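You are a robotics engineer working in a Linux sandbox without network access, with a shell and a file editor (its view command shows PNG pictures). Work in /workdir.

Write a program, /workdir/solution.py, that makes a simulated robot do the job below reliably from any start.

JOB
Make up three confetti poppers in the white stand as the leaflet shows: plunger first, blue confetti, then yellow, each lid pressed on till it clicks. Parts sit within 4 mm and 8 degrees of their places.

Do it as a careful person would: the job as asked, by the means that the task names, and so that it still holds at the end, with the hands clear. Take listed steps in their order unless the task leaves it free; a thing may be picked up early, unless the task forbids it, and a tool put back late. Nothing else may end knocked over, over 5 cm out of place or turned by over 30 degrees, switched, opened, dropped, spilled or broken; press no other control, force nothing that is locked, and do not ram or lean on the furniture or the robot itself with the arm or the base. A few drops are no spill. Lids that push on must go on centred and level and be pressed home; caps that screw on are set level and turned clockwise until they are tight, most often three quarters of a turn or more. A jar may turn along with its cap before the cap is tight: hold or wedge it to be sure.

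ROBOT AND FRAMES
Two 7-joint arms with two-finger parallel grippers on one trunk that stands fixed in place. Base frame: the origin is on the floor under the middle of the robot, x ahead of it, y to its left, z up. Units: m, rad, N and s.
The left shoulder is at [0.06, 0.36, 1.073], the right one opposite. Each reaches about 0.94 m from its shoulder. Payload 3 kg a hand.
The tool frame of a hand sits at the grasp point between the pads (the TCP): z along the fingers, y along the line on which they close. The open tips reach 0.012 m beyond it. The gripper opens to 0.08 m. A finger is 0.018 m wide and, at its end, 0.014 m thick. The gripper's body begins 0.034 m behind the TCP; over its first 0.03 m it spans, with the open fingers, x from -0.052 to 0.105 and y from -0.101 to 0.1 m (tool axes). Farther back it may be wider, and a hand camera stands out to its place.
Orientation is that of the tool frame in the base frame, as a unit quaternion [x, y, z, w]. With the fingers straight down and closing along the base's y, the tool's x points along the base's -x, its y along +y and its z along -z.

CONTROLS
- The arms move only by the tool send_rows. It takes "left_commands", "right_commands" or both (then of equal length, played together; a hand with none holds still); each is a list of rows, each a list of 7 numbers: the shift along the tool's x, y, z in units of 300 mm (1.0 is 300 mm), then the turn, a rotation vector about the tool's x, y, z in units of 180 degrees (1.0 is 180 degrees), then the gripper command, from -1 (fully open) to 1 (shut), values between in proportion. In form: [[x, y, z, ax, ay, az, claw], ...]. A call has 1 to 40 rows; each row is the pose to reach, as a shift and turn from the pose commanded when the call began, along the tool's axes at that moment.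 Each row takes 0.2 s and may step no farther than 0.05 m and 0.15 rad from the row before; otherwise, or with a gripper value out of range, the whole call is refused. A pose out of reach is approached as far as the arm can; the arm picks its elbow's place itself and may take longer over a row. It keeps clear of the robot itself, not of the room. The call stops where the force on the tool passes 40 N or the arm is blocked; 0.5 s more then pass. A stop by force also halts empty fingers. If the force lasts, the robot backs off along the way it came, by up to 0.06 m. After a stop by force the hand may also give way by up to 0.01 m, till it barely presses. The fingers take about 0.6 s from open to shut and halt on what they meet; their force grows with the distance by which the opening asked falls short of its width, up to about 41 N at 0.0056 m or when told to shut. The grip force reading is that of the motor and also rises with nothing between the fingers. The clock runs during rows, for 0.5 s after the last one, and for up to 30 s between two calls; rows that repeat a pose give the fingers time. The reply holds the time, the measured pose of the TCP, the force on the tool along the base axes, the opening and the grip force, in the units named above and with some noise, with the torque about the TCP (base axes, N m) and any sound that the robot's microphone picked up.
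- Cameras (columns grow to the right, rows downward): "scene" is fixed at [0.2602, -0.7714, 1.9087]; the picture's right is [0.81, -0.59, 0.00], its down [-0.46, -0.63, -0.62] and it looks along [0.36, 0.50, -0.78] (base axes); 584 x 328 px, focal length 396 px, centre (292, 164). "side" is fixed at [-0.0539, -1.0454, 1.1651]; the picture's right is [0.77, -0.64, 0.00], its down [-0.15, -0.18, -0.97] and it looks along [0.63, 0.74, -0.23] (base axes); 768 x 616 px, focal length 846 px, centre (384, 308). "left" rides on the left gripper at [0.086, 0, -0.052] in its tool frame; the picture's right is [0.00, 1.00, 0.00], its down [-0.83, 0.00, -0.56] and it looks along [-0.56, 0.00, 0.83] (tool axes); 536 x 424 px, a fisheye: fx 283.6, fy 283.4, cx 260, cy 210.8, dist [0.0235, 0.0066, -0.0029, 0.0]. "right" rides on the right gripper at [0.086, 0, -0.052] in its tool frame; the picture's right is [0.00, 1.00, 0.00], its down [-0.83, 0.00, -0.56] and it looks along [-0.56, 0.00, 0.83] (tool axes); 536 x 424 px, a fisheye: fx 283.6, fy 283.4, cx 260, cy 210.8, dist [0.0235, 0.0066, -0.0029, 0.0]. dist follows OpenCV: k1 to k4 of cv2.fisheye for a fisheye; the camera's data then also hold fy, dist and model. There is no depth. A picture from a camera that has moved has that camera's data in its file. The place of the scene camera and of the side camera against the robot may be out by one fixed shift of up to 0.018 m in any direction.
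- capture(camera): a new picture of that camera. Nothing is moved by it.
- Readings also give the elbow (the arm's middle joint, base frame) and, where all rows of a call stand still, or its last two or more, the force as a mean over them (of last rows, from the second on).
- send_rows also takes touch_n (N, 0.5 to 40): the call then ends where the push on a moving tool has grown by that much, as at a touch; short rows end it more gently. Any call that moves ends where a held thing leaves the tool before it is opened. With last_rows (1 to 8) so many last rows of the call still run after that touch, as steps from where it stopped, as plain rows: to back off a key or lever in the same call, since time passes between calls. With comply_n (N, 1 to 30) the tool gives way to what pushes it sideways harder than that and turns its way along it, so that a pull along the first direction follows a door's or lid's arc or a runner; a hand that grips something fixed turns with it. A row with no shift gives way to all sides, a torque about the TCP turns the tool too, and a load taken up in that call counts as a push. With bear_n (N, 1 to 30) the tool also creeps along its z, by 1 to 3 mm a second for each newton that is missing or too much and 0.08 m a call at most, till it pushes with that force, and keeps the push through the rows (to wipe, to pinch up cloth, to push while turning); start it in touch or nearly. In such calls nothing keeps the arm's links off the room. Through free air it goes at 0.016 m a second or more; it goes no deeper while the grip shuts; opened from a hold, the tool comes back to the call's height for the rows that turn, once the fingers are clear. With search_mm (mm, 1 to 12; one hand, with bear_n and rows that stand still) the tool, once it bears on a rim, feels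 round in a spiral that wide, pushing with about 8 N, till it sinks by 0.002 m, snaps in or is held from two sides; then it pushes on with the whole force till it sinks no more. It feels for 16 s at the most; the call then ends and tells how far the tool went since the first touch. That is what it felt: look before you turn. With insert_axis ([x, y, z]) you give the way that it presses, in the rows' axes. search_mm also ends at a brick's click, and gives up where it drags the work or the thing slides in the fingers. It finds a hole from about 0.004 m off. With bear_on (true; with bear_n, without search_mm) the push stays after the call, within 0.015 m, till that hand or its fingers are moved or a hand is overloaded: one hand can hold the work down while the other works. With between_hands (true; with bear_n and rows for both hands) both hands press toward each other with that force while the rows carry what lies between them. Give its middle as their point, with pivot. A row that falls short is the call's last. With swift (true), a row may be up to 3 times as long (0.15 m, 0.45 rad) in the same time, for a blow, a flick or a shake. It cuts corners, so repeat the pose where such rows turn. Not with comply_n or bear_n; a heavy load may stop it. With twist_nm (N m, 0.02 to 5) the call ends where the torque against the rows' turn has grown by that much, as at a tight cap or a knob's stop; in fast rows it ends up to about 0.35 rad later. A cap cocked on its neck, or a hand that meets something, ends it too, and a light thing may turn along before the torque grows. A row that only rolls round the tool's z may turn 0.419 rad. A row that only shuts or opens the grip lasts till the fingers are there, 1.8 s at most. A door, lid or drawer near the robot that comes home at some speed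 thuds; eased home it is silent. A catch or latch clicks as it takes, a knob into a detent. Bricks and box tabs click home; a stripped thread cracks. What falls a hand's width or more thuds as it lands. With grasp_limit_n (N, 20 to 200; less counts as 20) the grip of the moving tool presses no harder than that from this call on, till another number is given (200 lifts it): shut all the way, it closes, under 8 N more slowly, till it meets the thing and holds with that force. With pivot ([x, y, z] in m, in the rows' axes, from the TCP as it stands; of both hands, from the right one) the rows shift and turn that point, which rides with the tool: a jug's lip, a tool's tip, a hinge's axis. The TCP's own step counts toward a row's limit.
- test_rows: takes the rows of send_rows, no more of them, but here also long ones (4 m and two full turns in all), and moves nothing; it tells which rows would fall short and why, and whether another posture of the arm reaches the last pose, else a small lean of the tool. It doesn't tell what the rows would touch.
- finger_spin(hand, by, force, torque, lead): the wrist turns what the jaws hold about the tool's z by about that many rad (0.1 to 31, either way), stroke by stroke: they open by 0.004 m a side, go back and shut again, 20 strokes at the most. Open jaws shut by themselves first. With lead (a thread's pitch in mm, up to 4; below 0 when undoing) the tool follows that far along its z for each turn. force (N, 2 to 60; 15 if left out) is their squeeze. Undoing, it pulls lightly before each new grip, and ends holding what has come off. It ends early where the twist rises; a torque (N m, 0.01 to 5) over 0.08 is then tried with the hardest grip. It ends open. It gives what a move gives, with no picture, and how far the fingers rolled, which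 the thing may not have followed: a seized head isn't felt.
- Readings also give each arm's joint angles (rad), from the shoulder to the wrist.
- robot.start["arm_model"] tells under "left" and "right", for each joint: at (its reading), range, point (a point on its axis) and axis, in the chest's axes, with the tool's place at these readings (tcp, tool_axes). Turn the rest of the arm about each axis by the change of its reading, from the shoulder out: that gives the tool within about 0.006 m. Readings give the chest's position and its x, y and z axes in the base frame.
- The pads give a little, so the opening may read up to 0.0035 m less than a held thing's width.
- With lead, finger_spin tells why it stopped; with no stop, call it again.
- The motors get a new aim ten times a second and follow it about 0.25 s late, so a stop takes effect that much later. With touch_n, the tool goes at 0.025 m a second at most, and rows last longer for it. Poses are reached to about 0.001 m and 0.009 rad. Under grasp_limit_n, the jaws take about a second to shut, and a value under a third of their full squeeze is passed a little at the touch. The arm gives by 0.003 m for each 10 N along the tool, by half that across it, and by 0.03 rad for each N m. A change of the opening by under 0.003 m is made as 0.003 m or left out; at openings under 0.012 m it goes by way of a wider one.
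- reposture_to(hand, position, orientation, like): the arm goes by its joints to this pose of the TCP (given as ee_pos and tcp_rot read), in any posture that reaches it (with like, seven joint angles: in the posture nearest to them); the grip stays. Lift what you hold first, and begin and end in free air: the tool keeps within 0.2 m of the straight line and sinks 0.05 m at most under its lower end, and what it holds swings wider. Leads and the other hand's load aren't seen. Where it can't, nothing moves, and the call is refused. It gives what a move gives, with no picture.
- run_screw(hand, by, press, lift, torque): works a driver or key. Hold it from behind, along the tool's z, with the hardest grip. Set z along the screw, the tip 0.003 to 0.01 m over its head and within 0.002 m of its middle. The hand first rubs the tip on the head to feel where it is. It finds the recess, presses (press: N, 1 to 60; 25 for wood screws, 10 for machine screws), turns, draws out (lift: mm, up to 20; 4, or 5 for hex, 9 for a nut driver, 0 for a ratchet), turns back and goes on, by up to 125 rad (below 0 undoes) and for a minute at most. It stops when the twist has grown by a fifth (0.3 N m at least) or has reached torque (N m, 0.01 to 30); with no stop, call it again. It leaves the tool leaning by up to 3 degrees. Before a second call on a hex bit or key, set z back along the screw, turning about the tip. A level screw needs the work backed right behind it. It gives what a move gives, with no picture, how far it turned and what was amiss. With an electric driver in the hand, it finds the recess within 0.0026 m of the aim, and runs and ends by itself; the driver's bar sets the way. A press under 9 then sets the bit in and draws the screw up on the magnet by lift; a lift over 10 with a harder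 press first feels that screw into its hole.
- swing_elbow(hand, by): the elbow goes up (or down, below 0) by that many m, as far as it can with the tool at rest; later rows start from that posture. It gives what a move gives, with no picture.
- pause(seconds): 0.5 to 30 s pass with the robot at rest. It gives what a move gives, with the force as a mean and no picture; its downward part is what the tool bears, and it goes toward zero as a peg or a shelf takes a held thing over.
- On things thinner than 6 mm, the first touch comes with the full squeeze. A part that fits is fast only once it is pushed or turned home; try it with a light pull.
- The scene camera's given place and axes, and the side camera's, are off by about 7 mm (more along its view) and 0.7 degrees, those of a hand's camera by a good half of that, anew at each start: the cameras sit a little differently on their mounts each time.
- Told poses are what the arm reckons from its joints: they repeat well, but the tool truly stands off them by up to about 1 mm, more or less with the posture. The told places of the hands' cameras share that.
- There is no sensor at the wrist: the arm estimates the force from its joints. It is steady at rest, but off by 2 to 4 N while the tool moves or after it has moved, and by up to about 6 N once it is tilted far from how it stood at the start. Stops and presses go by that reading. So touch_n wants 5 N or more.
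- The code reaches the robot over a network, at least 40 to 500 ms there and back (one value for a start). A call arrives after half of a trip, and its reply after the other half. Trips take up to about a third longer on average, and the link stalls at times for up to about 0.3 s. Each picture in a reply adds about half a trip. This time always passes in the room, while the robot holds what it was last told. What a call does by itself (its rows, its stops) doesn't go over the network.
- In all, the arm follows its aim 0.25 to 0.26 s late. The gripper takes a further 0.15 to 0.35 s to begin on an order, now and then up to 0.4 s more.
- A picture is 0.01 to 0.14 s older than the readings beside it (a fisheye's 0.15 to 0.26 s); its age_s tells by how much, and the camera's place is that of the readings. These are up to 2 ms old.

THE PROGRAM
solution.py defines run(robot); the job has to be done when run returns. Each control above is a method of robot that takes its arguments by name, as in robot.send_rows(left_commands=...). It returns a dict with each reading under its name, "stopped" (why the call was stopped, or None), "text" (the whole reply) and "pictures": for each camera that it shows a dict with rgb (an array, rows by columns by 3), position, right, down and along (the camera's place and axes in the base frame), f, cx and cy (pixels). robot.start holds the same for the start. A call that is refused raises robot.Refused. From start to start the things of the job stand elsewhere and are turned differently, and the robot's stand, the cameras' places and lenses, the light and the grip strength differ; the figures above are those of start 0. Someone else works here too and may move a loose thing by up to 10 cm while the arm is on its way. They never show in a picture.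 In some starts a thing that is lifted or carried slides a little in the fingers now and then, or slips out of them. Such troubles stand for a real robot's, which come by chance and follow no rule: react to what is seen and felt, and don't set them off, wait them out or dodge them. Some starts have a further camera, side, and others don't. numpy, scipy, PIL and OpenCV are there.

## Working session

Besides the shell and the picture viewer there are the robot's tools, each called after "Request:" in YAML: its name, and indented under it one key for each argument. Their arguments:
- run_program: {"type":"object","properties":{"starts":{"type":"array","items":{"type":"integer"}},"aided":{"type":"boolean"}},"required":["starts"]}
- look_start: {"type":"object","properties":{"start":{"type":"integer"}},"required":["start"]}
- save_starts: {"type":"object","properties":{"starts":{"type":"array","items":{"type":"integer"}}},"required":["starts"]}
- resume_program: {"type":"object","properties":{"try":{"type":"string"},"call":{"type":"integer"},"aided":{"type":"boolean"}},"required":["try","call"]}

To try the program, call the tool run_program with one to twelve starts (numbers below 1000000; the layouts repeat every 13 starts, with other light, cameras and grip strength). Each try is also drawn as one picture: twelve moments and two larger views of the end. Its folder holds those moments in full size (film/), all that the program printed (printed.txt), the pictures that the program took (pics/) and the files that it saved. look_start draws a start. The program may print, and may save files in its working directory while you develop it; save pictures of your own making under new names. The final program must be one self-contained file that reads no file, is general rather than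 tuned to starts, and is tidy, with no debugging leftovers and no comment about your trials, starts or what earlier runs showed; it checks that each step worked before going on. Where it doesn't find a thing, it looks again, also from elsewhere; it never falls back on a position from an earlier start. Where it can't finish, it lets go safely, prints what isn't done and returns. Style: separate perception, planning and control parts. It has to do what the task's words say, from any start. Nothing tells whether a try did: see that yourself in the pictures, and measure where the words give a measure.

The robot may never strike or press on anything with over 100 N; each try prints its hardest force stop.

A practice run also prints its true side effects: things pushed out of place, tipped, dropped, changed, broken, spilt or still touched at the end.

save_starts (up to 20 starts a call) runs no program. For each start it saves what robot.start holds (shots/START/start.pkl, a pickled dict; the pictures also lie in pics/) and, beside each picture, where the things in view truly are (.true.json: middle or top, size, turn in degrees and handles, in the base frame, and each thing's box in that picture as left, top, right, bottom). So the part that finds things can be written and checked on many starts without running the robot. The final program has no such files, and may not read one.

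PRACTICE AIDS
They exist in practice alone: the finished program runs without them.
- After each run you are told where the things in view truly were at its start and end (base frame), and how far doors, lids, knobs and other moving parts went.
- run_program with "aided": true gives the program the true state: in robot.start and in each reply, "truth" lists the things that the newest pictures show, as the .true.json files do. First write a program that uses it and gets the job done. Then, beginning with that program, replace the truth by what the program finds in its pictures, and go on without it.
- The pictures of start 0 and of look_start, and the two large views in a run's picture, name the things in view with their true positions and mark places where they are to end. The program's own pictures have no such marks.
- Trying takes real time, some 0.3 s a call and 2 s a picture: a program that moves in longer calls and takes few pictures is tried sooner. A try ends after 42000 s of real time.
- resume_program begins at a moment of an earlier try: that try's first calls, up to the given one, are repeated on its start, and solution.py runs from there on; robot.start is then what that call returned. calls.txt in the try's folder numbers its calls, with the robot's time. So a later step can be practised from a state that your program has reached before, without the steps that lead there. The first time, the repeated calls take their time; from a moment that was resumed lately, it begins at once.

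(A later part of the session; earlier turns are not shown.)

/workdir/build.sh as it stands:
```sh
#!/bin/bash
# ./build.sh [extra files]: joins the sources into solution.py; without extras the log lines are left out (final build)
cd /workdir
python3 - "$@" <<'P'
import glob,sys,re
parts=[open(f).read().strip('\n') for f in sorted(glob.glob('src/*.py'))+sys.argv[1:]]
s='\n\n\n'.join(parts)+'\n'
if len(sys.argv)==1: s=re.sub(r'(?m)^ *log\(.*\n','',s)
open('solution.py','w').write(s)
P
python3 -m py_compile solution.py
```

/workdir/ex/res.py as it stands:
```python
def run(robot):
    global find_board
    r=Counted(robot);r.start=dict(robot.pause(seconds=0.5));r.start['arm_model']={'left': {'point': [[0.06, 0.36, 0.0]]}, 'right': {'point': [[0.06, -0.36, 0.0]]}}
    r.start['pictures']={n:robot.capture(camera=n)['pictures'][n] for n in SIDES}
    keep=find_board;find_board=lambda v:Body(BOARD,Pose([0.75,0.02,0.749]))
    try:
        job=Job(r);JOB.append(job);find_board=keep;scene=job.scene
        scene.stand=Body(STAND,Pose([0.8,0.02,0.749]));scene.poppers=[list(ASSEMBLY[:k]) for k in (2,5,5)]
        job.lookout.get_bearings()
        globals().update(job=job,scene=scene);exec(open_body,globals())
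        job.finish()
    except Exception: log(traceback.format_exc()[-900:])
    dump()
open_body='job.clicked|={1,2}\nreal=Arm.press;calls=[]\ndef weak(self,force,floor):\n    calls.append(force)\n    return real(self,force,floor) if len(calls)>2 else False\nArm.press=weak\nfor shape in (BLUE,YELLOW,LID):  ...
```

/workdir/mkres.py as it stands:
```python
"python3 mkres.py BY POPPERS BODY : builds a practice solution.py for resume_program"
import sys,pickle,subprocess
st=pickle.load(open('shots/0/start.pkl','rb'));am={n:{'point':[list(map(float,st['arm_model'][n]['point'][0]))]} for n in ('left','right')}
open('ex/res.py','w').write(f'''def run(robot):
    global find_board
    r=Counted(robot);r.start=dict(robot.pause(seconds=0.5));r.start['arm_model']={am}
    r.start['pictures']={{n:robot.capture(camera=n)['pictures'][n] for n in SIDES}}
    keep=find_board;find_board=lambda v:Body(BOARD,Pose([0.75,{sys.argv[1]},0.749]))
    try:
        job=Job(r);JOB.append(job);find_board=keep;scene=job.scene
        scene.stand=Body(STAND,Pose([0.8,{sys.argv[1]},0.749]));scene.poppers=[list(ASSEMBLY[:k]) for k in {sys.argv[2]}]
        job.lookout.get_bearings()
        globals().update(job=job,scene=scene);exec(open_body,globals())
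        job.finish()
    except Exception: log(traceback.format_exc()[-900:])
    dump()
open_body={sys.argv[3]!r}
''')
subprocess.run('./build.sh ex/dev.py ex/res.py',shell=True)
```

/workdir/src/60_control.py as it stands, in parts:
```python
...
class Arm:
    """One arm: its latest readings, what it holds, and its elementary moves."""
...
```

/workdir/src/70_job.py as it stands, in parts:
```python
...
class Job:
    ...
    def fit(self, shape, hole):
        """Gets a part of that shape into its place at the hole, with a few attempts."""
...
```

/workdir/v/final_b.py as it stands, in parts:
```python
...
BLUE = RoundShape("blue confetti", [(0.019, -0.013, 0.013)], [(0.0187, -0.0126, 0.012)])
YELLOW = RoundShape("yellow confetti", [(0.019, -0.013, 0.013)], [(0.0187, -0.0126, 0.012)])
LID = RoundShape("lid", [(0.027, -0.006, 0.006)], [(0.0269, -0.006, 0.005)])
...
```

Request:
resume_program:
  try: "022_start63"
  call: 692

```text
start 63: the program ran to its end; ended at 1608 s after 214 calls; force stops 0; side effects: none; picture: runs/025_start63/film.png
truly, at the start (base frame, m): popper tube middle [0.631, 0.47, 0.781], turned -4.0 degrees; popper plunger middle [0.832, 0.474, 0.756], turned -42.0 degrees; blue confetti stack middle [0.85, -0.18, 0.762], turned -90.0 degrees; yellow confetti stack middle [0.85, -0.265, 0.762], turned -90.0 degrees; popper tube middle [0.726, 0.462, 0.781], turned 16.0 degrees; popper plunger middle [0.734, 0.252, 0.761], turned -11.0 degrees; blue confetti stack middle [0.778, -0.393, 0.762], turned -165.0 degrees; yellow confetti stack middle [0.765, -0.18, 0.762], turned -90.0 degrees; popper tube middle [0.613, 0.154, 0.79], turned -144.0 degrees; popper plunger middle [0.594, 0.24, 0.756], turned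 -67.0 degrees; blue confetti stack middle [0.765, -0.265, 0.762], turned -90.0 degrees; yellow confetti stack middle [0.858, -0.393, 0.762], turned -116.0 degrees; popper lid middle [0.675, -0.18, 0.755], turned -90.0 degrees; popper lid middle [0.675, -0.265, 0.755], turned -90.0 degrees; popper lid middle [0.675, -0.35, 0.755], turned -90.0 degrees; popper kit board middle [0.75, 0.02, 0.764], turned -90.0 degrees
truly, at the end (base frame, m): popper tube middle [0.8, -0.065, 0.859], turned -14.0 degrees; popper plunger middle [0.801, -0.064, 0.805], turned -158.0 degrees; blue confetti stack middle [0.872, -0.145, 0.762], turned -29.0 degrees; yellow confetti stack middle [0.801, 0.019, 0.884], turned -38.0 degrees; popper tube middle [0.8, 0.104, 0.859], turned -84.0 degrees; popper plunger middle [0.8, 0.105, 0.805], turned -19.0 degrees; blue confetti stack middle [0.8, 0.104, 0.858], turned -145.0 degrees; yellow confetti stack middle [0.765, -0.18, 0.762], turned -90.0 degrees; popper tube middle [0.801, 0.02, 0.859], turned -114.0 degrees; popper plunger middle [0.801, 0.02, 0.804], turned 32.0 degrees; blue confetti stack middle [0.802, 0.021, 0.858], turned -73.0 degrees; yellow confetti stack middle [0.858, -0.393, 0.762], turned -116.0 degrees; popper lid middle [0.675, -0.18, 0.755], turned -90.0 degrees; popper lid middle [0.675, -0.265, 0.755], turned -90.0 degrees; popper lid middle [0.675, -0.35, 0.755], turned -90.0 degrees
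Not done: popper 1 lacks its blue confetti, yellow confetti, lid.
Not done: popper 2 lacks its lid.
Not done: popper 3 lacks its yellow confetti, lid.
```

```bash
cd /workdir && grep -v "found\|cand\| stand\| tube" runs/025_start63/log.txt | cut -c1-150 | tail -44
```

```text
 20/88 bearings 0.82 0.54 0.49 0.44 [800.7 19.6 748.8] [-1.0 0.1 -0.5]
 20/88 == practice r w38 p30 0/30>-180/60 c0.9+0.6
 21/92   seen 0.69 [-1.2 -0.3 -0.0] 0.0058
 22/96   seen 0.63 [-0.8 0.7 -0.0] 0.0093
 22/99   gripped 0.0386 0.0380
 23/109     fit 0.62[0.6 -1.7] 0.62[0.6 -1.7] 0.37[-1.7 3.0] 0.61[-0.9 -1.4]
 23/111   set down [-0.1 0.5 -0.3] [-1.7 1.9 7.4]
 23/115 == practice r w26 p180 -90/10>0/50 c0.5+0.6
 24/121   seen 0.52 [1.3 0.2 0.0] 3.04
 25/125   seen 0.57 [1.7 0.3 0.0] 0.48
 25/128   gripped 0.0260 0.0260
 26/136     fit 0.55[0.7 -0.7] 0.55[0.7 -0.7] 0.55[0.4 -0.5] 0.60[0.8 -0.7]
 26/138    STOP touch
 26/138   set down [-0.0 0.2 2.4] [1.1 2.8 2.9]
 26/142 == practice r w26 p180 -180/22>-45/20 c2.6+0.5
 27/147   seen 0.57 [4.5 -0.2 0.0] 0.11
 28/151   seen 0.53 [4.5 -1.0 0.0] 0.84
 28/154   gripped 0.0260 0.0260
 29/162     fit 0.16[0.1 -0.2] 0.16[0.1 -0.2] 0.29[2.3 13.1] 0.51[7.6 9.9]
 29/164    STOP touch
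 29/164   set down [-0.2 0.7 3.1] [-0.8 2.0 1.1]
 29/168 == yellow confetti 1 r w38 p70 45/20>-0/70 c0.9+0.8 True
 30/173   seen 0.67 [8.4 -5.9 0.0] 1.01
 31/177   seen 0.52 [8.0 -6.0 0.0] 1.79
 31/180   gripped 0.0376 0.0380
 32/191     fit 0.59[-0.6 -0.5] 0.59[-0.6 -0.5] 0.60[-2.8 1.6] 0.69[-0.8 -0.9]
 32/191   load  0.59 [-0.6 1.2 -0.5] [0.0 -0.1 0.0]
 33/194     fit 0.59[-0.4 -0.3] 0.59[-0.4 -0.3] 0.59[-0.9 -0.1] 0.68[-0.2 -0.8]
 33/194   load  0.59 [-0.4 1.3 -0.3] [-0.0 -0.1 -0.0]
 34/197     fit 0.59[-0.8 -0.4] 0.59[-0.8 -0.4] 0.59[-1.5 -0.1] 0.69[-1.0 -0.8]
 34/197   load  0.59 [-0.8 1.3 -0.4] [-0.0 -0.1 -0.0]
 34/199   peck (0, 0) [0.2 -0.8 1.0] 8.00
 35/208     seated 0.69 0.0000 True 0.0479
 35/211 END [2, 4, 3] set()
```

```bash
cd /workdir; cat > v/body.txt <<'P'
job.clicked|={1,2}
real=Arm.press;calls=[]
def weak(self,force,floor):
    calls.append(force)
    return real(self,force,floor) if len(calls)>2 else False
Arm.press=weak
for shape in (BLUE,YELLOW,LID): job.fit(shape,0)
P
python3 mkres.py 0.02 "(2,5,5)" "$(cat v/body.txt)"; tail -3 runs/022_start63/calls.txt
```

```text
1162 2028.1 s reposture_to
1163 2030.6 s reposture_to
1164 2033.0 s reposture_to
```

Request:
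resume_program:
  try: "022_start63"
  call: 1164

```text
start 63: the program ran to its end; ended at 2601 s after 339 calls; force stops 0; side effects: none; picture: runs/026_start63/film.png
truly, at the start (base frame, m): popper tube middle [0.631, 0.47, 0.781], turned -4.0 degrees; popper plunger middle [0.832, 0.474, 0.756], turned -42.0 degrees; blue confetti stack middle [0.85, -0.18, 0.762], turned -90.0 degrees; yellow confetti stack middle [0.85, -0.265, 0.762], turned -90.0 degrees; popper tube middle [0.726, 0.462, 0.781], turned 16.0 degrees; popper plunger middle [0.734, 0.252, 0.761], turned -11.0 degrees; blue confetti stack middle [0.778, -0.393, 0.762], turned -165.0 degrees; yellow confetti stack middle [0.765, -0.18, 0.762], turned -90.0 degrees; popper tube middle [0.613, 0.154, 0.79], turned -144.0 degrees; popper plunger middle [0.594, 0.24, 0.756], turned -67.0 degrees; blue confetti stack middle [0.765, -0.265, 0.762], turned -90.0 degrees; yellow confetti stack middle [0.858, -0.393, 0.762], turned -116.0 degrees; popper lid middle [0.675, -0.18, 0.755], turned -90.0 degrees; popper lid middle [0.675, -0.265, 0.755], turned -90.0 degrees; popper lid middle [0.675, -0.35, 0.755], turned -90.0 degrees; popper kit board middle [0.75, 0.02, 0.764], turned -90.0 degrees
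truly, at the end (base frame, m): popper tube middle [0.801, -0.065, 0.859], turned -15.0 degrees; popper plunger middle [0.802, -0.064, 0.805], turned -158.0 degrees; blue confetti stack middle [0.802, -0.067, 0.858], turned -52.0 degrees; yellow confetti stack middle [0.802, 0.019, 0.884], turned -50.0 degrees; popper tube middle [0.801, 0.105, 0.859], turned -84.0 degrees; popper plunger middle [0.801, 0.105, 0.805], turned -19.0 degrees; blue confetti stack middle [0.801, 0.105, 0.858], turned -145.0 degrees; yellow confetti stack middle [0.8, 0.104, 0.884], turned -70.0 degrees; popper tube middle [0.802, 0.02, 0.859], turned -113.0 degrees; popper plunger middle [0.802, 0.02, 0.804], turned 33.0 degrees; blue confetti stack middle [0.803, 0.021, 0.858], turned -72.0 degrees; yellow confetti stack middle [0.802, -0.067, 0.884], turned -87.0 degrees; popper lid middle [0.801, -0.065, 0.897], turned -60.0 degrees; popper lid middle [0.802, 0.02, 0.897], turned -135.0 degrees; popper lid middle [0.801, 0.105, 0.897], turned -131.0 degrees
lid for popper 1: it didn't click; looking again
Popper 1 is made up and its lid has clicked.
Popper 2 is made up and its lid has clicked.
Popper 3 is made up and its lid has clicked.
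```

```bash
cd /workdir && grep -v "found\|cand\|   stand\|   tube\|  fit \| load " runs/026_start63/log.txt | cut -c1-150 | tail -60
```

```text
 20/90 bearings 0.81 0.51 0.46 0.42 [800.8 19.9 749.1] [-1.4 0.2 0.4]
 20/90 == blue confetti 0 r w38 p40 90/44>-20/40 c3.8+0.5 False
 21/97   seen 0.70 [-0.7 -0.7 -0.0] 0.0029
 22/101   seen 0.63 [-0.8 -0.5 -0.0] 0.0017
 22/104   gripped 0.0395 0.0380
 23/117    STOP touch
 23/117   set down [0.1 0.3 4.7] [0.7 1.2 1.3]
 23/121 == blue confetti 0 r w38 p20 -40/20>30/20 c0.5+0.7 True
 24/126   seen 0.62 [0.7 6.0 0.1] 0.0195
 25/130   seen 0.52 [0.6 5.7 0.1] 0.0182
 25/133   gripped 0.0376 0.0380
 28/149   peck (0, 0) [-0.1 -0.3 0.6] 8.00
 29/157     seated 0.71 0.0060 True 0.0080
 29/157 == yellow confetti 0 r w38 p20 -0/20>30/20 c0.8+0.7 True
 30/161   seen 0.66 [-1.9 -0.4 -0.0] 0.0048
 31/165   seen 0.54 [-1.8 -0.5 -0.0] 0.0058
 31/168   gripped 0.0378 0.0380
 34/185   peck (0, 0) [0.1 0.1 1.4] 8.00
 35/193     seated 0.69 0.0020 True 0.0454
 35/193 == lid 0 r w54 p20 -10/20>30/20 c0.5+0.9 True
 36/197   seen 0.72 [-0.1 -0.0 -0.0] 0.0058
 37/201   seen 0.70 [-0.2 -0.1 -0.0] 0.0074
 37/204   gripped 0.0523 0.0540
 40/220   peck (0, 0) [0.2 -0.8 0.8] 9.00
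 41/228     seated 0.66 0.0000 True 0.27
 41/233   FAILED it didn't click
 52/282   again ['li65']
 52/282 == lid 0 r w54 p20 40/21>30/20 c0.9+0.9 True
 53/286   seen 0.61 [0.0 -0.0 -1.1] 0.54
 54/290   seen 0.63 [-0.1 -0.2 -2.1] 1.33
 54/293   gripped 0.0529 0.0540
 57/307   peck (0, 0) [0.2 -0.1 1.7] 9.00
 57/309     press 4.09 2.10 0.0529
 57/310     press 3.99 6.50 0.0529
 57/311     press 3.89 9.60 0.0529
 58/318     seated 0.68 0.0000 True 0.27
 58/323     press 11.09 3.80 0.0000
 58/324     press 10.99 6.30 0.0000
 58/325     press 10.79 9.00 0.0000
 58/326     press 10.69 13.00 0.0000
 58/327     press 10.29 15.70 0.0000
 58/328    HEARD snap
 58/328     press 9.69 17.50 0.0000
 58/336 END [5, 5, 5] {0, 1, 2}
```

```bash
cd /workdir && ./build.sh && awk 'length>120' solution.py; grep -c "open_body\|Counted\|pickle" solution.py; cp solution.py v/final_c.py; wc -l solution.py
```

```text
0
1907 solution.py
```

Request:
run_program:
  starts: [71,72,73,74,75,76,77,78]

```text
start 71: the program ran to its end; ended at 1325 s after 796 calls; force stops 0; side effects: none; picture: runs/027_start71/film.png
truly, at the start (base frame, m): popper tube middle [0.794, 0.46, 0.79], turned 46.0 degrees; popper plunger middle [0.673, 0.552, 0.752], turned 59.0 degrees; blue confetti stack middle [0.605, -0.335, 0.762], turned 134.0 degrees; yellow confetti stack middle [0.908, -0.359, 0.762], turned 135.0 degrees; popper tube middle [0.626, 0.435, 0.79], turned 128.0 degrees; popper plunger middle [0.72, 0.335, 0.761], turned 16.0 degrees; blue confetti stack middle [0.737, -0.357, 0.762], turned -167.0 degrees; yellow confetti stack middle [0.765, -0.13, 0.762], turned -90.0 degrees; popper tube middle [0.702, 0.188, 0.79], turned 144.0 degrees; popper plunger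 middle [0.602, 0.277, 0.757], turned 127.0 degrees; blue confetti stack middle [0.765, -0.215, 0.762], turned -90.0 degrees; yellow confetti stack middle [0.821, -0.32, 0.762], turned 6.0 degrees; popper lid middle [0.675, -0.13, 0.755], turned -90.0 degrees; popper lid middle [0.675, -0.215, 0.755], turned -90.0 degrees; popper lid middle [0.675, -0.3, 0.755], turned -90.0 degrees; popper stand middle [0.8, 0.07, 0.79], turned -90.0 degrees
truly, at the end (base frame, m): popper tube middle [0.802, 0.156, 0.859], turned -35.0 degrees; popper plunger middle [0.803, -0.015, 0.805], turned 52.0 degrees; blue confetti stack middle [0.803, 0.156, 0.858], turned 142.0 degrees; yellow confetti stack middle [0.802, -0.014, 0.884], turned 175.0 degrees; popper tube middle [0.802, -0.015, 0.859], turned 118.0 degrees; popper plunger middle [0.801, 0.156, 0.805], turned 68.0 degrees; blue confetti stack middle [0.803, 0.07, 0.858], turned -127.0 degrees; yellow confetti stack middle [0.801, 0.072, 0.884], turned -71.0 degrees; popper tube middle [0.801, 0.071, 0.859], turned 55.0 degrees; popper plunger middle [0.801, 0.071, 0.805], turned 138.0 degrees; blue confetti stack middle [0.802, -0.015, 0.858], turned -92.0 degrees; yellow confetti stack middle [0.801, 0.154, 0.884], turned 87.0 degrees; popper lid middle [0.802, 0.156, 0.897], turned 8.0 degrees; popper lid middle [0.802, -0.015, 0.897], turned -78.0 degrees; popper lid middle [0.801, 0.071, 0.897], turned -132.0 degrees
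Popper 1 is made up and its lid has clicked.
Popper 2 is made up and its lid has clicked.
Popper 3 is made up and its lid has clicked.

start 72: the program ran to its end; ended at 1102 s after 771 calls; force stops 0; side effects: none; picture: runs/027_start72/film.png
truly, at the start (base frame, m): popper tube middle [0.849, 0.508, 0.781], turned -77.0 degrees; popper plunger middle [0.809, 0.393, 0.768], turned -23.0 degrees; blue confetti stack middle [0.85, -0.13, 0.762], turned -90.0 degrees; yellow confetti stack middle [0.908, -0.357, 0.762], turned -171.0 degrees; popper tube middle [0.783, 0.469, 0.79], turned -2.0 degrees; popper plunger middle [0.663, 0.345, 0.779], turned 66.0 degrees; blue confetti stack middle [0.765, -0.3, 0.762], turned -90.0 degrees; yellow confetti stack middle [0.798, -0.357, 0.762], turned -27.0 degrees; popper tube middle [0.764, 0.254, 0.79], turned -175.0 degrees; popper plunger middle [0.663, 0.283, 0.779], turned 84.0 degrees; blue confetti stack middle [0.765, -0.215, 0.762], turned -90.0 degrees; yellow confetti stack middle [0.85, -0.3, 0.762], turned -90.0 degrees; popper lid middle [0.675, -0.13, 0.755], turned -90.0 degrees; popper lid middle [0.675, -0.215, 0.755], turned -90.0 degrees; popper lid middle [0.662, -0.332, 0.755], turned -26.0 degrees; popper kit board middle [0.75, 0.07, 0.764], turned -90.0 degrees
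truly, at the end (base frame, m): popper tube middle [0.801, 0.155, 0.859], turned -177.0 degrees; popper plunger middle [0.802, 0.155, 0.805], turned 50.0 degrees; blue confetti stack middle [0.802, -0.014, 0.858], turned -127.0 degrees; yellow confetti stack middle [0.802, -0.015, 0.884], turned -130.0 degrees; popper tube middle [0.801, -0.015, 0.859], turned -51.0 degrees; popper plunger middle [0.801, -0.015, 0.805], turned 89.0 degrees; blue confetti stack middle [0.801, 0.073, 0.858], turned -12.0 degrees; yellow confetti stack middle [0.8, 0.156, 0.884], turned -17.0 degrees; popper tube middle [0.801, 0.071, 0.859], turned -164.0 degrees; popper plunger middle [0.801, 0.072, 0.805], turned 89.0 degrees; blue confetti stack middle [0.803, 0.156, 0.858], turned -9.0 degrees; yellow confetti stack middle [0.802, 0.071, 0.884], turned -31.0 degrees; popper lid middle [0.801, 0.155, 0.897], turned 9.0 degrees; popper lid middle [0.801, -0.015, 0.897], turned -76.0 degrees; popper lid middle [0.801, 0.071, 0.897], turned -46.0 degrees
Popper 1 is made up and its lid has clicked.
Popper 2 is made up and its lid has clicked.
Popper 3 is made up and its lid has clicked.

start 73: the program ran to its end; ended at 1715 s after 1076 calls; force stops 0; side effects: none; picture: runs/027_start73/film.png
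truly, at the start (base frame, m): popper tube middle [0.76, 0.489, 0.79], turned -62.0 degrees; popper plunger middle [0.608, 0.602, 0.752], turned 166.0 degrees; blue confetti stack middle [0.85, -0.08, 0.762], turned -90.0 degrees; yellow confetti stack middle [0.85, -0.165, 0.762], turned -90.0 degrees; popper tube middle [0.866, 0.622, 0.763], turned 0.0 degrees; popper plunger middle [0.656, 0.444, 0.761], turned -175.0 degrees; blue confetti stack middle [0.765, -0.25, 0.762], turned -90.0 degrees; yellow confetti stack middle [0.765, -0.08, 0.762], turned -90.0 degrees; popper tube middle [0.625, 0.096, 0.79], turned 66.0 degrees; popper plunger middle [0.802, 0.342, 0.761], turned -16.0 degrees; blue confetti stack middle [0.765, -0.165, 0.762], turned -90.0 degrees; yellow confetti stack middle [0.837, -0.309, 0.762], turned 117.0 degrees; popper lid middle [0.675, -0.08, 0.755], turned -90.0 degrees; popper lid middle [0.675, -0.165, 0.755], turned -90.0 degrees; popper lid middle [0.696, -0.292, 0.755], turned -13.0 degrees; popper kit board middle [0.75, 0.12, 0.764], turned -90.0 degrees
truly, at the end (base frame, m): popper tube middle [0.801, 0.12, 0.859], turned -131.0 degrees; popper plunger middle [0.8, 0.035, 0.805], turned 112.0 degrees; blue confetti stack middle [0.799, 0.035, 0.858], turned -108.0 degrees; yellow confetti stack middle [0.8, 0.035, 0.884], turned -61.0 degrees; popper tube middle [0.801, 0.204, 0.859], turned -145.0 degrees; popper plunger middle [0.801, 0.12, 0.804], turned 105.0 degrees; blue confetti stack middle [0.799, 0.204, 0.858], turned -58.0 degrees; yellow confetti stack middle [0.801, 0.205, 0.884], turned -120.0 degrees; popper tube middle [0.8, 0.036, 0.859], turned 68.0 degrees; popper plunger middle [0.802, 0.204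, 0.805], turned 68.0 degrees; blue confetti stack middle [0.802, 0.121, 0.858], turned 14.0 degrees; yellow confetti stack middle [0.801, 0.12, 0.884], turned 126.0 degrees; popper lid middle [0.801, 0.204, 0.897], turned 7.0 degrees; popper lid middle [0.801, 0.12, 0.897], turned -138.0 degrees; popper lid middle [0.8, 0.036, 0.897], turned 18.0 degrees
blue confetti for popper 3: it left the fingers; looking again
blue confetti for popper 2: it is no longer where it was seen; looking again
lid for popper 2: it left the fingers; looking again
Popper 1 is made up and its lid has clicked.
Popper 2 is made up and its lid has clicked.
Popper 3 is made up and its lid has clicked.

start 74: the program ran to its end; ended at 1170 s after 852 calls; force stops 0; side effects: none; picture: runs/027_start74/film.png
truly, at the start (base frame, m): popper tube middle [0.756, 0.398, 0.772], turned 92.0 degrees; popper plunger middle [0.768, 0.614, 0.752], turned -33.0 degrees; blue confetti stack middle [0.85, -0.08, 0.762], turned -90.0 degrees; yellow confetti stack middle [0.85, -0.165, 0.762], turned -90.0 degrees; popper tube middle [0.622, 0.548, 0.79], turned 152.0 degrees; popper plunger middle [0.728, 0.491, 0.761], turned 150.0 degrees; blue confetti stack middle [0.765, -0.25, 0.762], turned -90.0 degrees; yellow confetti stack middle [0.765, -0.08, 0.762], turned -90.0 degrees; popper tube middle [0.622, 0.258, 0.79], turned 16.0 degrees; popper plunger middle [0.624, 0.35, 0.761], turned 106.0 degrees; blue confetti stack middle [0.765, -0.165, 0.762], turned -90.0 degrees; yellow confetti stack middle [0.85, -0.25, 0.762], turned -90.0 degrees; popper lid middle [0.675, -0.08, 0.755], turned -90.0 degrees; popper lid middle [0.675, -0.165, 0.755], turned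 -90.0 degrees; popper lid middle [0.669, -0.293, 0.755], turned -120.0 degrees; popper kit board middle [0.75, 0.12, 0.764], turned -90.0 degrees
truly, at the end (base frame, m): popper tube middle [0.801, 0.204, 0.859], turned -105.0 degrees; popper plunger middle [0.799, 0.121, 0.805], turned -132.0 degrees; blue confetti stack middle [0.8, 0.036, 0.858], turned -113.0 degrees; yellow confetti stack middle [0.802, 0.037, 0.884], turned -68.0 degrees; popper tube middle [0.801, 0.036, 0.859], turned 142.0 degrees; popper plunger middle [0.801, 0.035, 0.804], turned 131.0 degrees; blue confetti stack middle [0.8, 0.119, 0.858], turned -33.0 degrees; yellow confetti stack middle [0.803, 0.204, 0.884], turned -169.0 degrees; popper tube middle [0.801, 0.121, 0.859], turned -135.0 degrees; popper plunger middle [0.801, 0.204, 0.805], turned 62.0 degrees; blue confetti stack middle [0.8, 0.203, 0.858], turned -111.0 degrees; yellow confetti stack middle [0.802, 0.121, 0.884], turned -71.0 degrees; popper lid middle [0.801, 0.204, 0.897], turned 6.0 degrees; popper lid middle [0.801, 0.121, 0.897], turned -14.0 degrees; popper lid middle [0.801, 0.036, 0.897], turned -90.0 degrees
tube for popper 2: it is no longer where it was seen; looking again
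Popper 1 is made up and its lid has clicked.
Popper 2 is made up and its lid has clicked.
Popper 3 is made up and its lid has clicked.

start 75: the program ran to its end; ended at 1490 s after 999 calls; force stops 0; side effects: none; picture: runs/027_start75/film.png
truly, at the start (base frame, m): popper tube middle [0.756, 0.39, 0.772], turned 81.0 degrees; popper plunger middle [0.626, 0.377, 0.761], turned 170.0 degrees; blue confetti stack middle [0.85, -0.18, 0.762], turned -90.0 degrees; yellow confetti stack middle [0.85, -0.265, 0.762], turned -90.0 degrees; popper tube middle [0.765, 0.469, 0.781], turned -3.0 degrees; popper plunger middle [0.739, 0.278, 0.761], turned 169.0 degrees; blue confetti stack middle [0.598, -0.401, 0.762], turned 14.0 degrees; yellow confetti stack middle [0.765, -0.18, 0.762], turned -90.0 degrees; popper tube middle [0.631, -0.018, 0.79], turned -141.0 degrees; popper plunger middle [0.611, 0.24, 0.759], turned 126.0 degrees; blue confetti stack middle [0.765, -0.265, 0.762], turned -90.0 degrees; yellow confetti stack middle [0.84, -0.371, 0.762], turned 174.0 degrees; popper lid middle [0.675, -0.18, 0.755], turned -90.0 degrees; popper lid middle [0.675, -0.265, 0.755], turned -90.0 degrees; popper lid middle [0.694, -0.39, 0.755], turned 64.0 degrees; popper kit board middle [0.75, 0.02, 0.764], turned -90.0 degrees
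truly, at the end (base frame, m): popper tube middle [0.802, 0.106, 0.859], turned -66.0 degrees; popper plunger middle [0.8, -0.065, 0.804], turned 146.0 degrees; blue confetti stack middle [0.801, -0.065, 0.858], turned -129.0 degrees; yellow confetti stack middle [0.802, -0.065, 0.884], turned -61.0 degrees; popper tube middle [0.801, 0.021, 0.859], turned -14.0 degrees; popper plunger middle [0.801, 0.106, 0.805], turned 29.0 degrees; blue confetti stack middle [0.801, 0.107, 0.858], turned 14.0 degrees; yellow confetti stack middle [0.803, 0.107, 0.884], turned -70.0 degrees; popper tube middle [0.8, -0.065, 0.859], turned 179.0 degrees; popper plunger middle [0.801, 0.021, 0.805], turned 131.0 degrees; blue confetti stack middle [0.801, 0.02, 0.858], turned -62.0 degrees; yellow confetti stack middle [0.802, 0.021, 0.884], turned -157.0 degrees; popper lid middle [0.8, -0.065, 0.897], turned -47.0 degrees; popper lid middle [0.801, 0.021, 0.897], turned -139.0 degrees; popper lid middle [0.802, 0.106, 0.897], turned 136.0 degrees
plunger for popper 1: it doesn't go in; looking again
Popper 1 is made up and its lid has clicked.
Popper 2 is made up and its lid has clicked.
Popper 3 is made up and its lid has clicked.

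start 76: the program ran to its end; ended at 1336 s after 1030 calls; force stops 0; side effects: none; picture: runs/027_start76/film.png
truly, at the start (base frame, m): popper tube middle [0.631, 0.47, 0.781], turned -4.0 degrees; popper plunger middle [0.832, 0.474, 0.756], turned -42.0 degrees; blue confetti stack middle [0.85, -0.18, 0.762], turned -90.0 degrees; yellow confetti stack middle [0.85, -0.265, 0.762], turned -90.0 degrees; popper tube middle [0.726, 0.462, 0.781], turned 16.0 degrees; popper plunger middle [0.734, 0.252, 0.761], turned -11.0 degrees; blue confetti stack middle [0.778, -0.393, 0.762], turned -165.0 degrees; yellow confetti stack middle [0.765, -0.18, 0.762], turned -90.0 degrees; popper tube middle [0.613, 0.154, 0.79], turned -144.0 degrees; popper plunger middle [0.594, 0.24, 0.756], turned -67.0 degrees; blue confetti stack middle [0.765, -0.265, 0.762], turned -90.0 degrees; yellow confetti stack middle [0.858, -0.393, 0.762], turned -116.0 degrees; popper lid middle [0.675, -0.18, 0.755], turned -90.0 degrees; popper lid middle [0.675, -0.265, 0.755], turned -90.0 degrees; popper lid middle [0.675, -0.35, 0.755], turned -90.0 degrees; popper kit board middle [0.75, 0.02, 0.764], turned -90.0 degrees
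truly, at the end (base frame, m): popper tube middle [0.801, -0.065, 0.859], turned 6.0 degrees; popper plunger middle [0.801, 0.02, 0.805], turned -174.0 degrees; blue confetti stack middle [0.802, -0.065, 0.858], turned -128.0 degrees; yellow confetti stack middle [0.799, 0.021, 0.884], turned -38.0 degrees; popper tube middle [0.801, 0.106, 0.859], turned -84.0 degrees; popper plunger middle [0.802, 0.106, 0.805], turned -29.0 degrees; blue confetti stack middle [0.8, 0.019, 0.858], turned -124.0 degrees; yellow confetti stack middle [0.801, 0.106, 0.884], turned -71.0 degrees; popper tube middle [0.801, 0.02, 0.859], turned -114.0 degrees; popper plunger middle [0.801, -0.066, 0.805], turned 22.0 degrees; blue confetti stack middle [0.802, 0.105, 0.858], turned -105.0 degrees; yellow confetti stack middle [0.8, -0.065, 0.884], turned -86.0 degrees; popper lid middle [0.801, -0.065, 0.897], turned -49.0 degrees; popper lid middle [0.801, 0.02, 0.897], turned -140.0 degrees; popper lid middle [0.801, 0.106, 0.897], turned -133.0 degrees
tube for popper 1: it can't be made out between the fingers; looking again
plunger for popper 2: it is no longer where it was seen; looking again
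plunger for popper 3: it can't be made out between the fingers; looking again
Popper 1 is made up and its lid has clicked.
Popper 2 is made up and its lid has clicked.
Popper 3 is made up and its lid has clicked.

start 77: the program ran to its end; ended at 1326 s after 838 calls; force stops 0; side effects: none; picture: runs/027_start77/film.png
truly, at the start (base frame, m): popper tube middle [0.756, 0.331, 0.772], turned 97.0 degrees; popper plunger middle [0.629, 0.38, 0.761], turned 113.0 degrees; blue confetti stack middle [0.85, -0.23, 0.762], turned -90.0 degrees; yellow confetti stack middle [0.85, -0.315, 0.762], turned -90.0 degrees; popper tube middle [0.845, 0.255, 0.793], turned -90.0 degrees; popper plunger middle [0.748, 0.232, 0.761], turned -155.0 degrees; blue confetti stack middle [0.765, -0.4, 0.762], turned -90.0 degrees; yellow confetti stack middle [0.765, -0.23, 0.762], turned -90.0 degrees; popper tube middle [0.653, -0.034, 0.79], turned -11.0 degrees; popper plunger middle [0.632, 0.172, 0.761], turned 157.0 degrees; blue confetti stack middle [0.765, -0.315, 0.762], turned -90.0 degrees; yellow confetti stack middle [0.822, -0.452, 0.762], turned -13.0 degrees; popper lid middle [0.675, -0.23, 0.755], turned -90.0 degrees; popper lid middle [0.675, -0.315, 0.755], turned -90.0 degrees; popper lid middle [0.675, -0.4, 0.755], turned -90.0 degrees; popper kit board middle [0.75, -0.03, 0.764], turned -90.0 degrees
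truly, at the end (base frame, m): popper tube middle [0.8, 0.055, 0.859], turned -73.0 degrees; popper plunger middle [0.801, -0.115, 0.805], turned -165.0 degrees; blue confetti stack middle [0.802, -0.115, 0.858], turned -131.0 degrees; yellow confetti stack middle [0.8, -0.116, 0.884], turned -60.0 degrees; popper tube middle [0.801, -0.03, 0.859], turned 169.0 degrees; popper plunger middle [0.801, 0.055, 0.805], turned 20.0 degrees; blue confetti stack middle [0.799, 0.055, 0.858], turned 0.0 degrees; yellow confetti stack middle [0.799, 0.056, 0.884], turned -69.0 degrees; popper tube middle [0.801, -0.116, 0.859], turned -20.0 degrees; popper plunger middle [0.801, -0.03, 0.805], turned 109.0 degrees; blue confetti stack middle [0.803, -0.029, 0.858], turned -110.0 degrees; yellow confetti stack middle [0.801, -0.028, 0.884], turned 6.0 degrees; popper lid middle [0.801, -0.116, 0.897], turned -60.0 degrees; popper lid middle [0.801, -0.03, 0.897], turned -139.0 degrees; popper lid middle [0.8, 0.055, 0.897], turned -139.0 degrees
Popper 1 is made up and its lid has clicked.
Popper 2 is made up and its lid has clicked.
Popper 3 is made up and its lid has clicked.

start 78: the program ran to its end; ended at 1086 s after 817 calls; force stops 0; side effects: none; picture: runs/027_start78/film.png
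truly, at the start (base frame, m): popper tube middle [0.832, 0.462, 0.763], turned -180.0 degrees; popper plunger middle [0.673, 0.422, 0.752], turned 111.0 degrees; blue confetti stack middle [0.85, -0.23, 0.762], turned -90.0 degrees; yellow confetti stack middle [0.85, -0.315, 0.762], turned -90.0 degrees; popper tube middle [0.765, 0.411, 0.781], turned 74.0 degrees; popper plunger middle [0.734, 0.323, 0.761], turned 162.0 degrees; blue confetti stack middle [0.725, -0.442, 0.762], turned -131.0 degrees; yellow confetti stack middle [0.765, -0.23, 0.762], turned -90.0 degrees; popper tube middle [0.905, 0.131, 0.79], turned -55.0 degrees; popper plunger middle [0.815, 0.175, 0.769], turned 83.0 degrees; blue confetti stack middle [0.81, -0.467, 0.76], turned 46.0 degrees; yellow confetti stack middle [0.885, -0.426, 0.762], turned 154.0 degrees; popper lid middle [0.675, -0.23, 0.755], turned -90.0 degrees; popper lid middle [0.675, -0.315, 0.755], turned -90.0 degrees; popper lid middle [0.593, -0.445, 0.753], turned -129.0 degrees; popper kit board middle [0.75, -0.03, 0.764], turned -90.0 degrees
truly, at the end (base frame, m): popper tube middle [0.8, 0.055, 0.859], turned 63.0 degrees; popper plunger middle [0.8, -0.114, 0.805], turned 85.0 degrees; blue confetti stack middle [0.801, -0.114, 0.858], turned -132.0 degrees; yellow confetti stack middle [0.801, -0.031, 0.884], turned -47.0 degrees; popper tube middle [0.801, -0.114, 0.859], turned 94.0 degrees; popper plunger middle [0.8, 0.055, 0.805], turned 21.0 degrees; blue confetti stack middle [0.799, 0.055, 0.858], turned -48.0 degrees; yellow confetti stack middle [0.799, 0.056, 0.884], turned -68.0 degrees; popper tube middle [0.8, -0.029, 0.859], turned -104.0 degrees; popper plunger middle [0.8,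 -0.028, 0.805], turned -148.0 degrees; blue confetti stack middle [0.8, -0.031, 0.858], turned 109.0 degrees; yellow confetti stack middle [0.799, -0.116, 0.884], turned 173.0 degrees; popper lid middle [0.801, -0.114, 0.897], turned -70.0 degrees; popper lid middle [0.8, -0.029, 0.897], turned -136.0 degrees; popper lid middle [0.8, 0.055, 0.897], turned 31.0 degrees
Popper 1 is made up and its lid has clicked.
Popper 2 is made up and its lid has clicked.
Popper 3 is made up and its lid has clicked.
```

```bash
cd /workdir; cmp solution.py v/final_c.py
```

```text
(no output)
```

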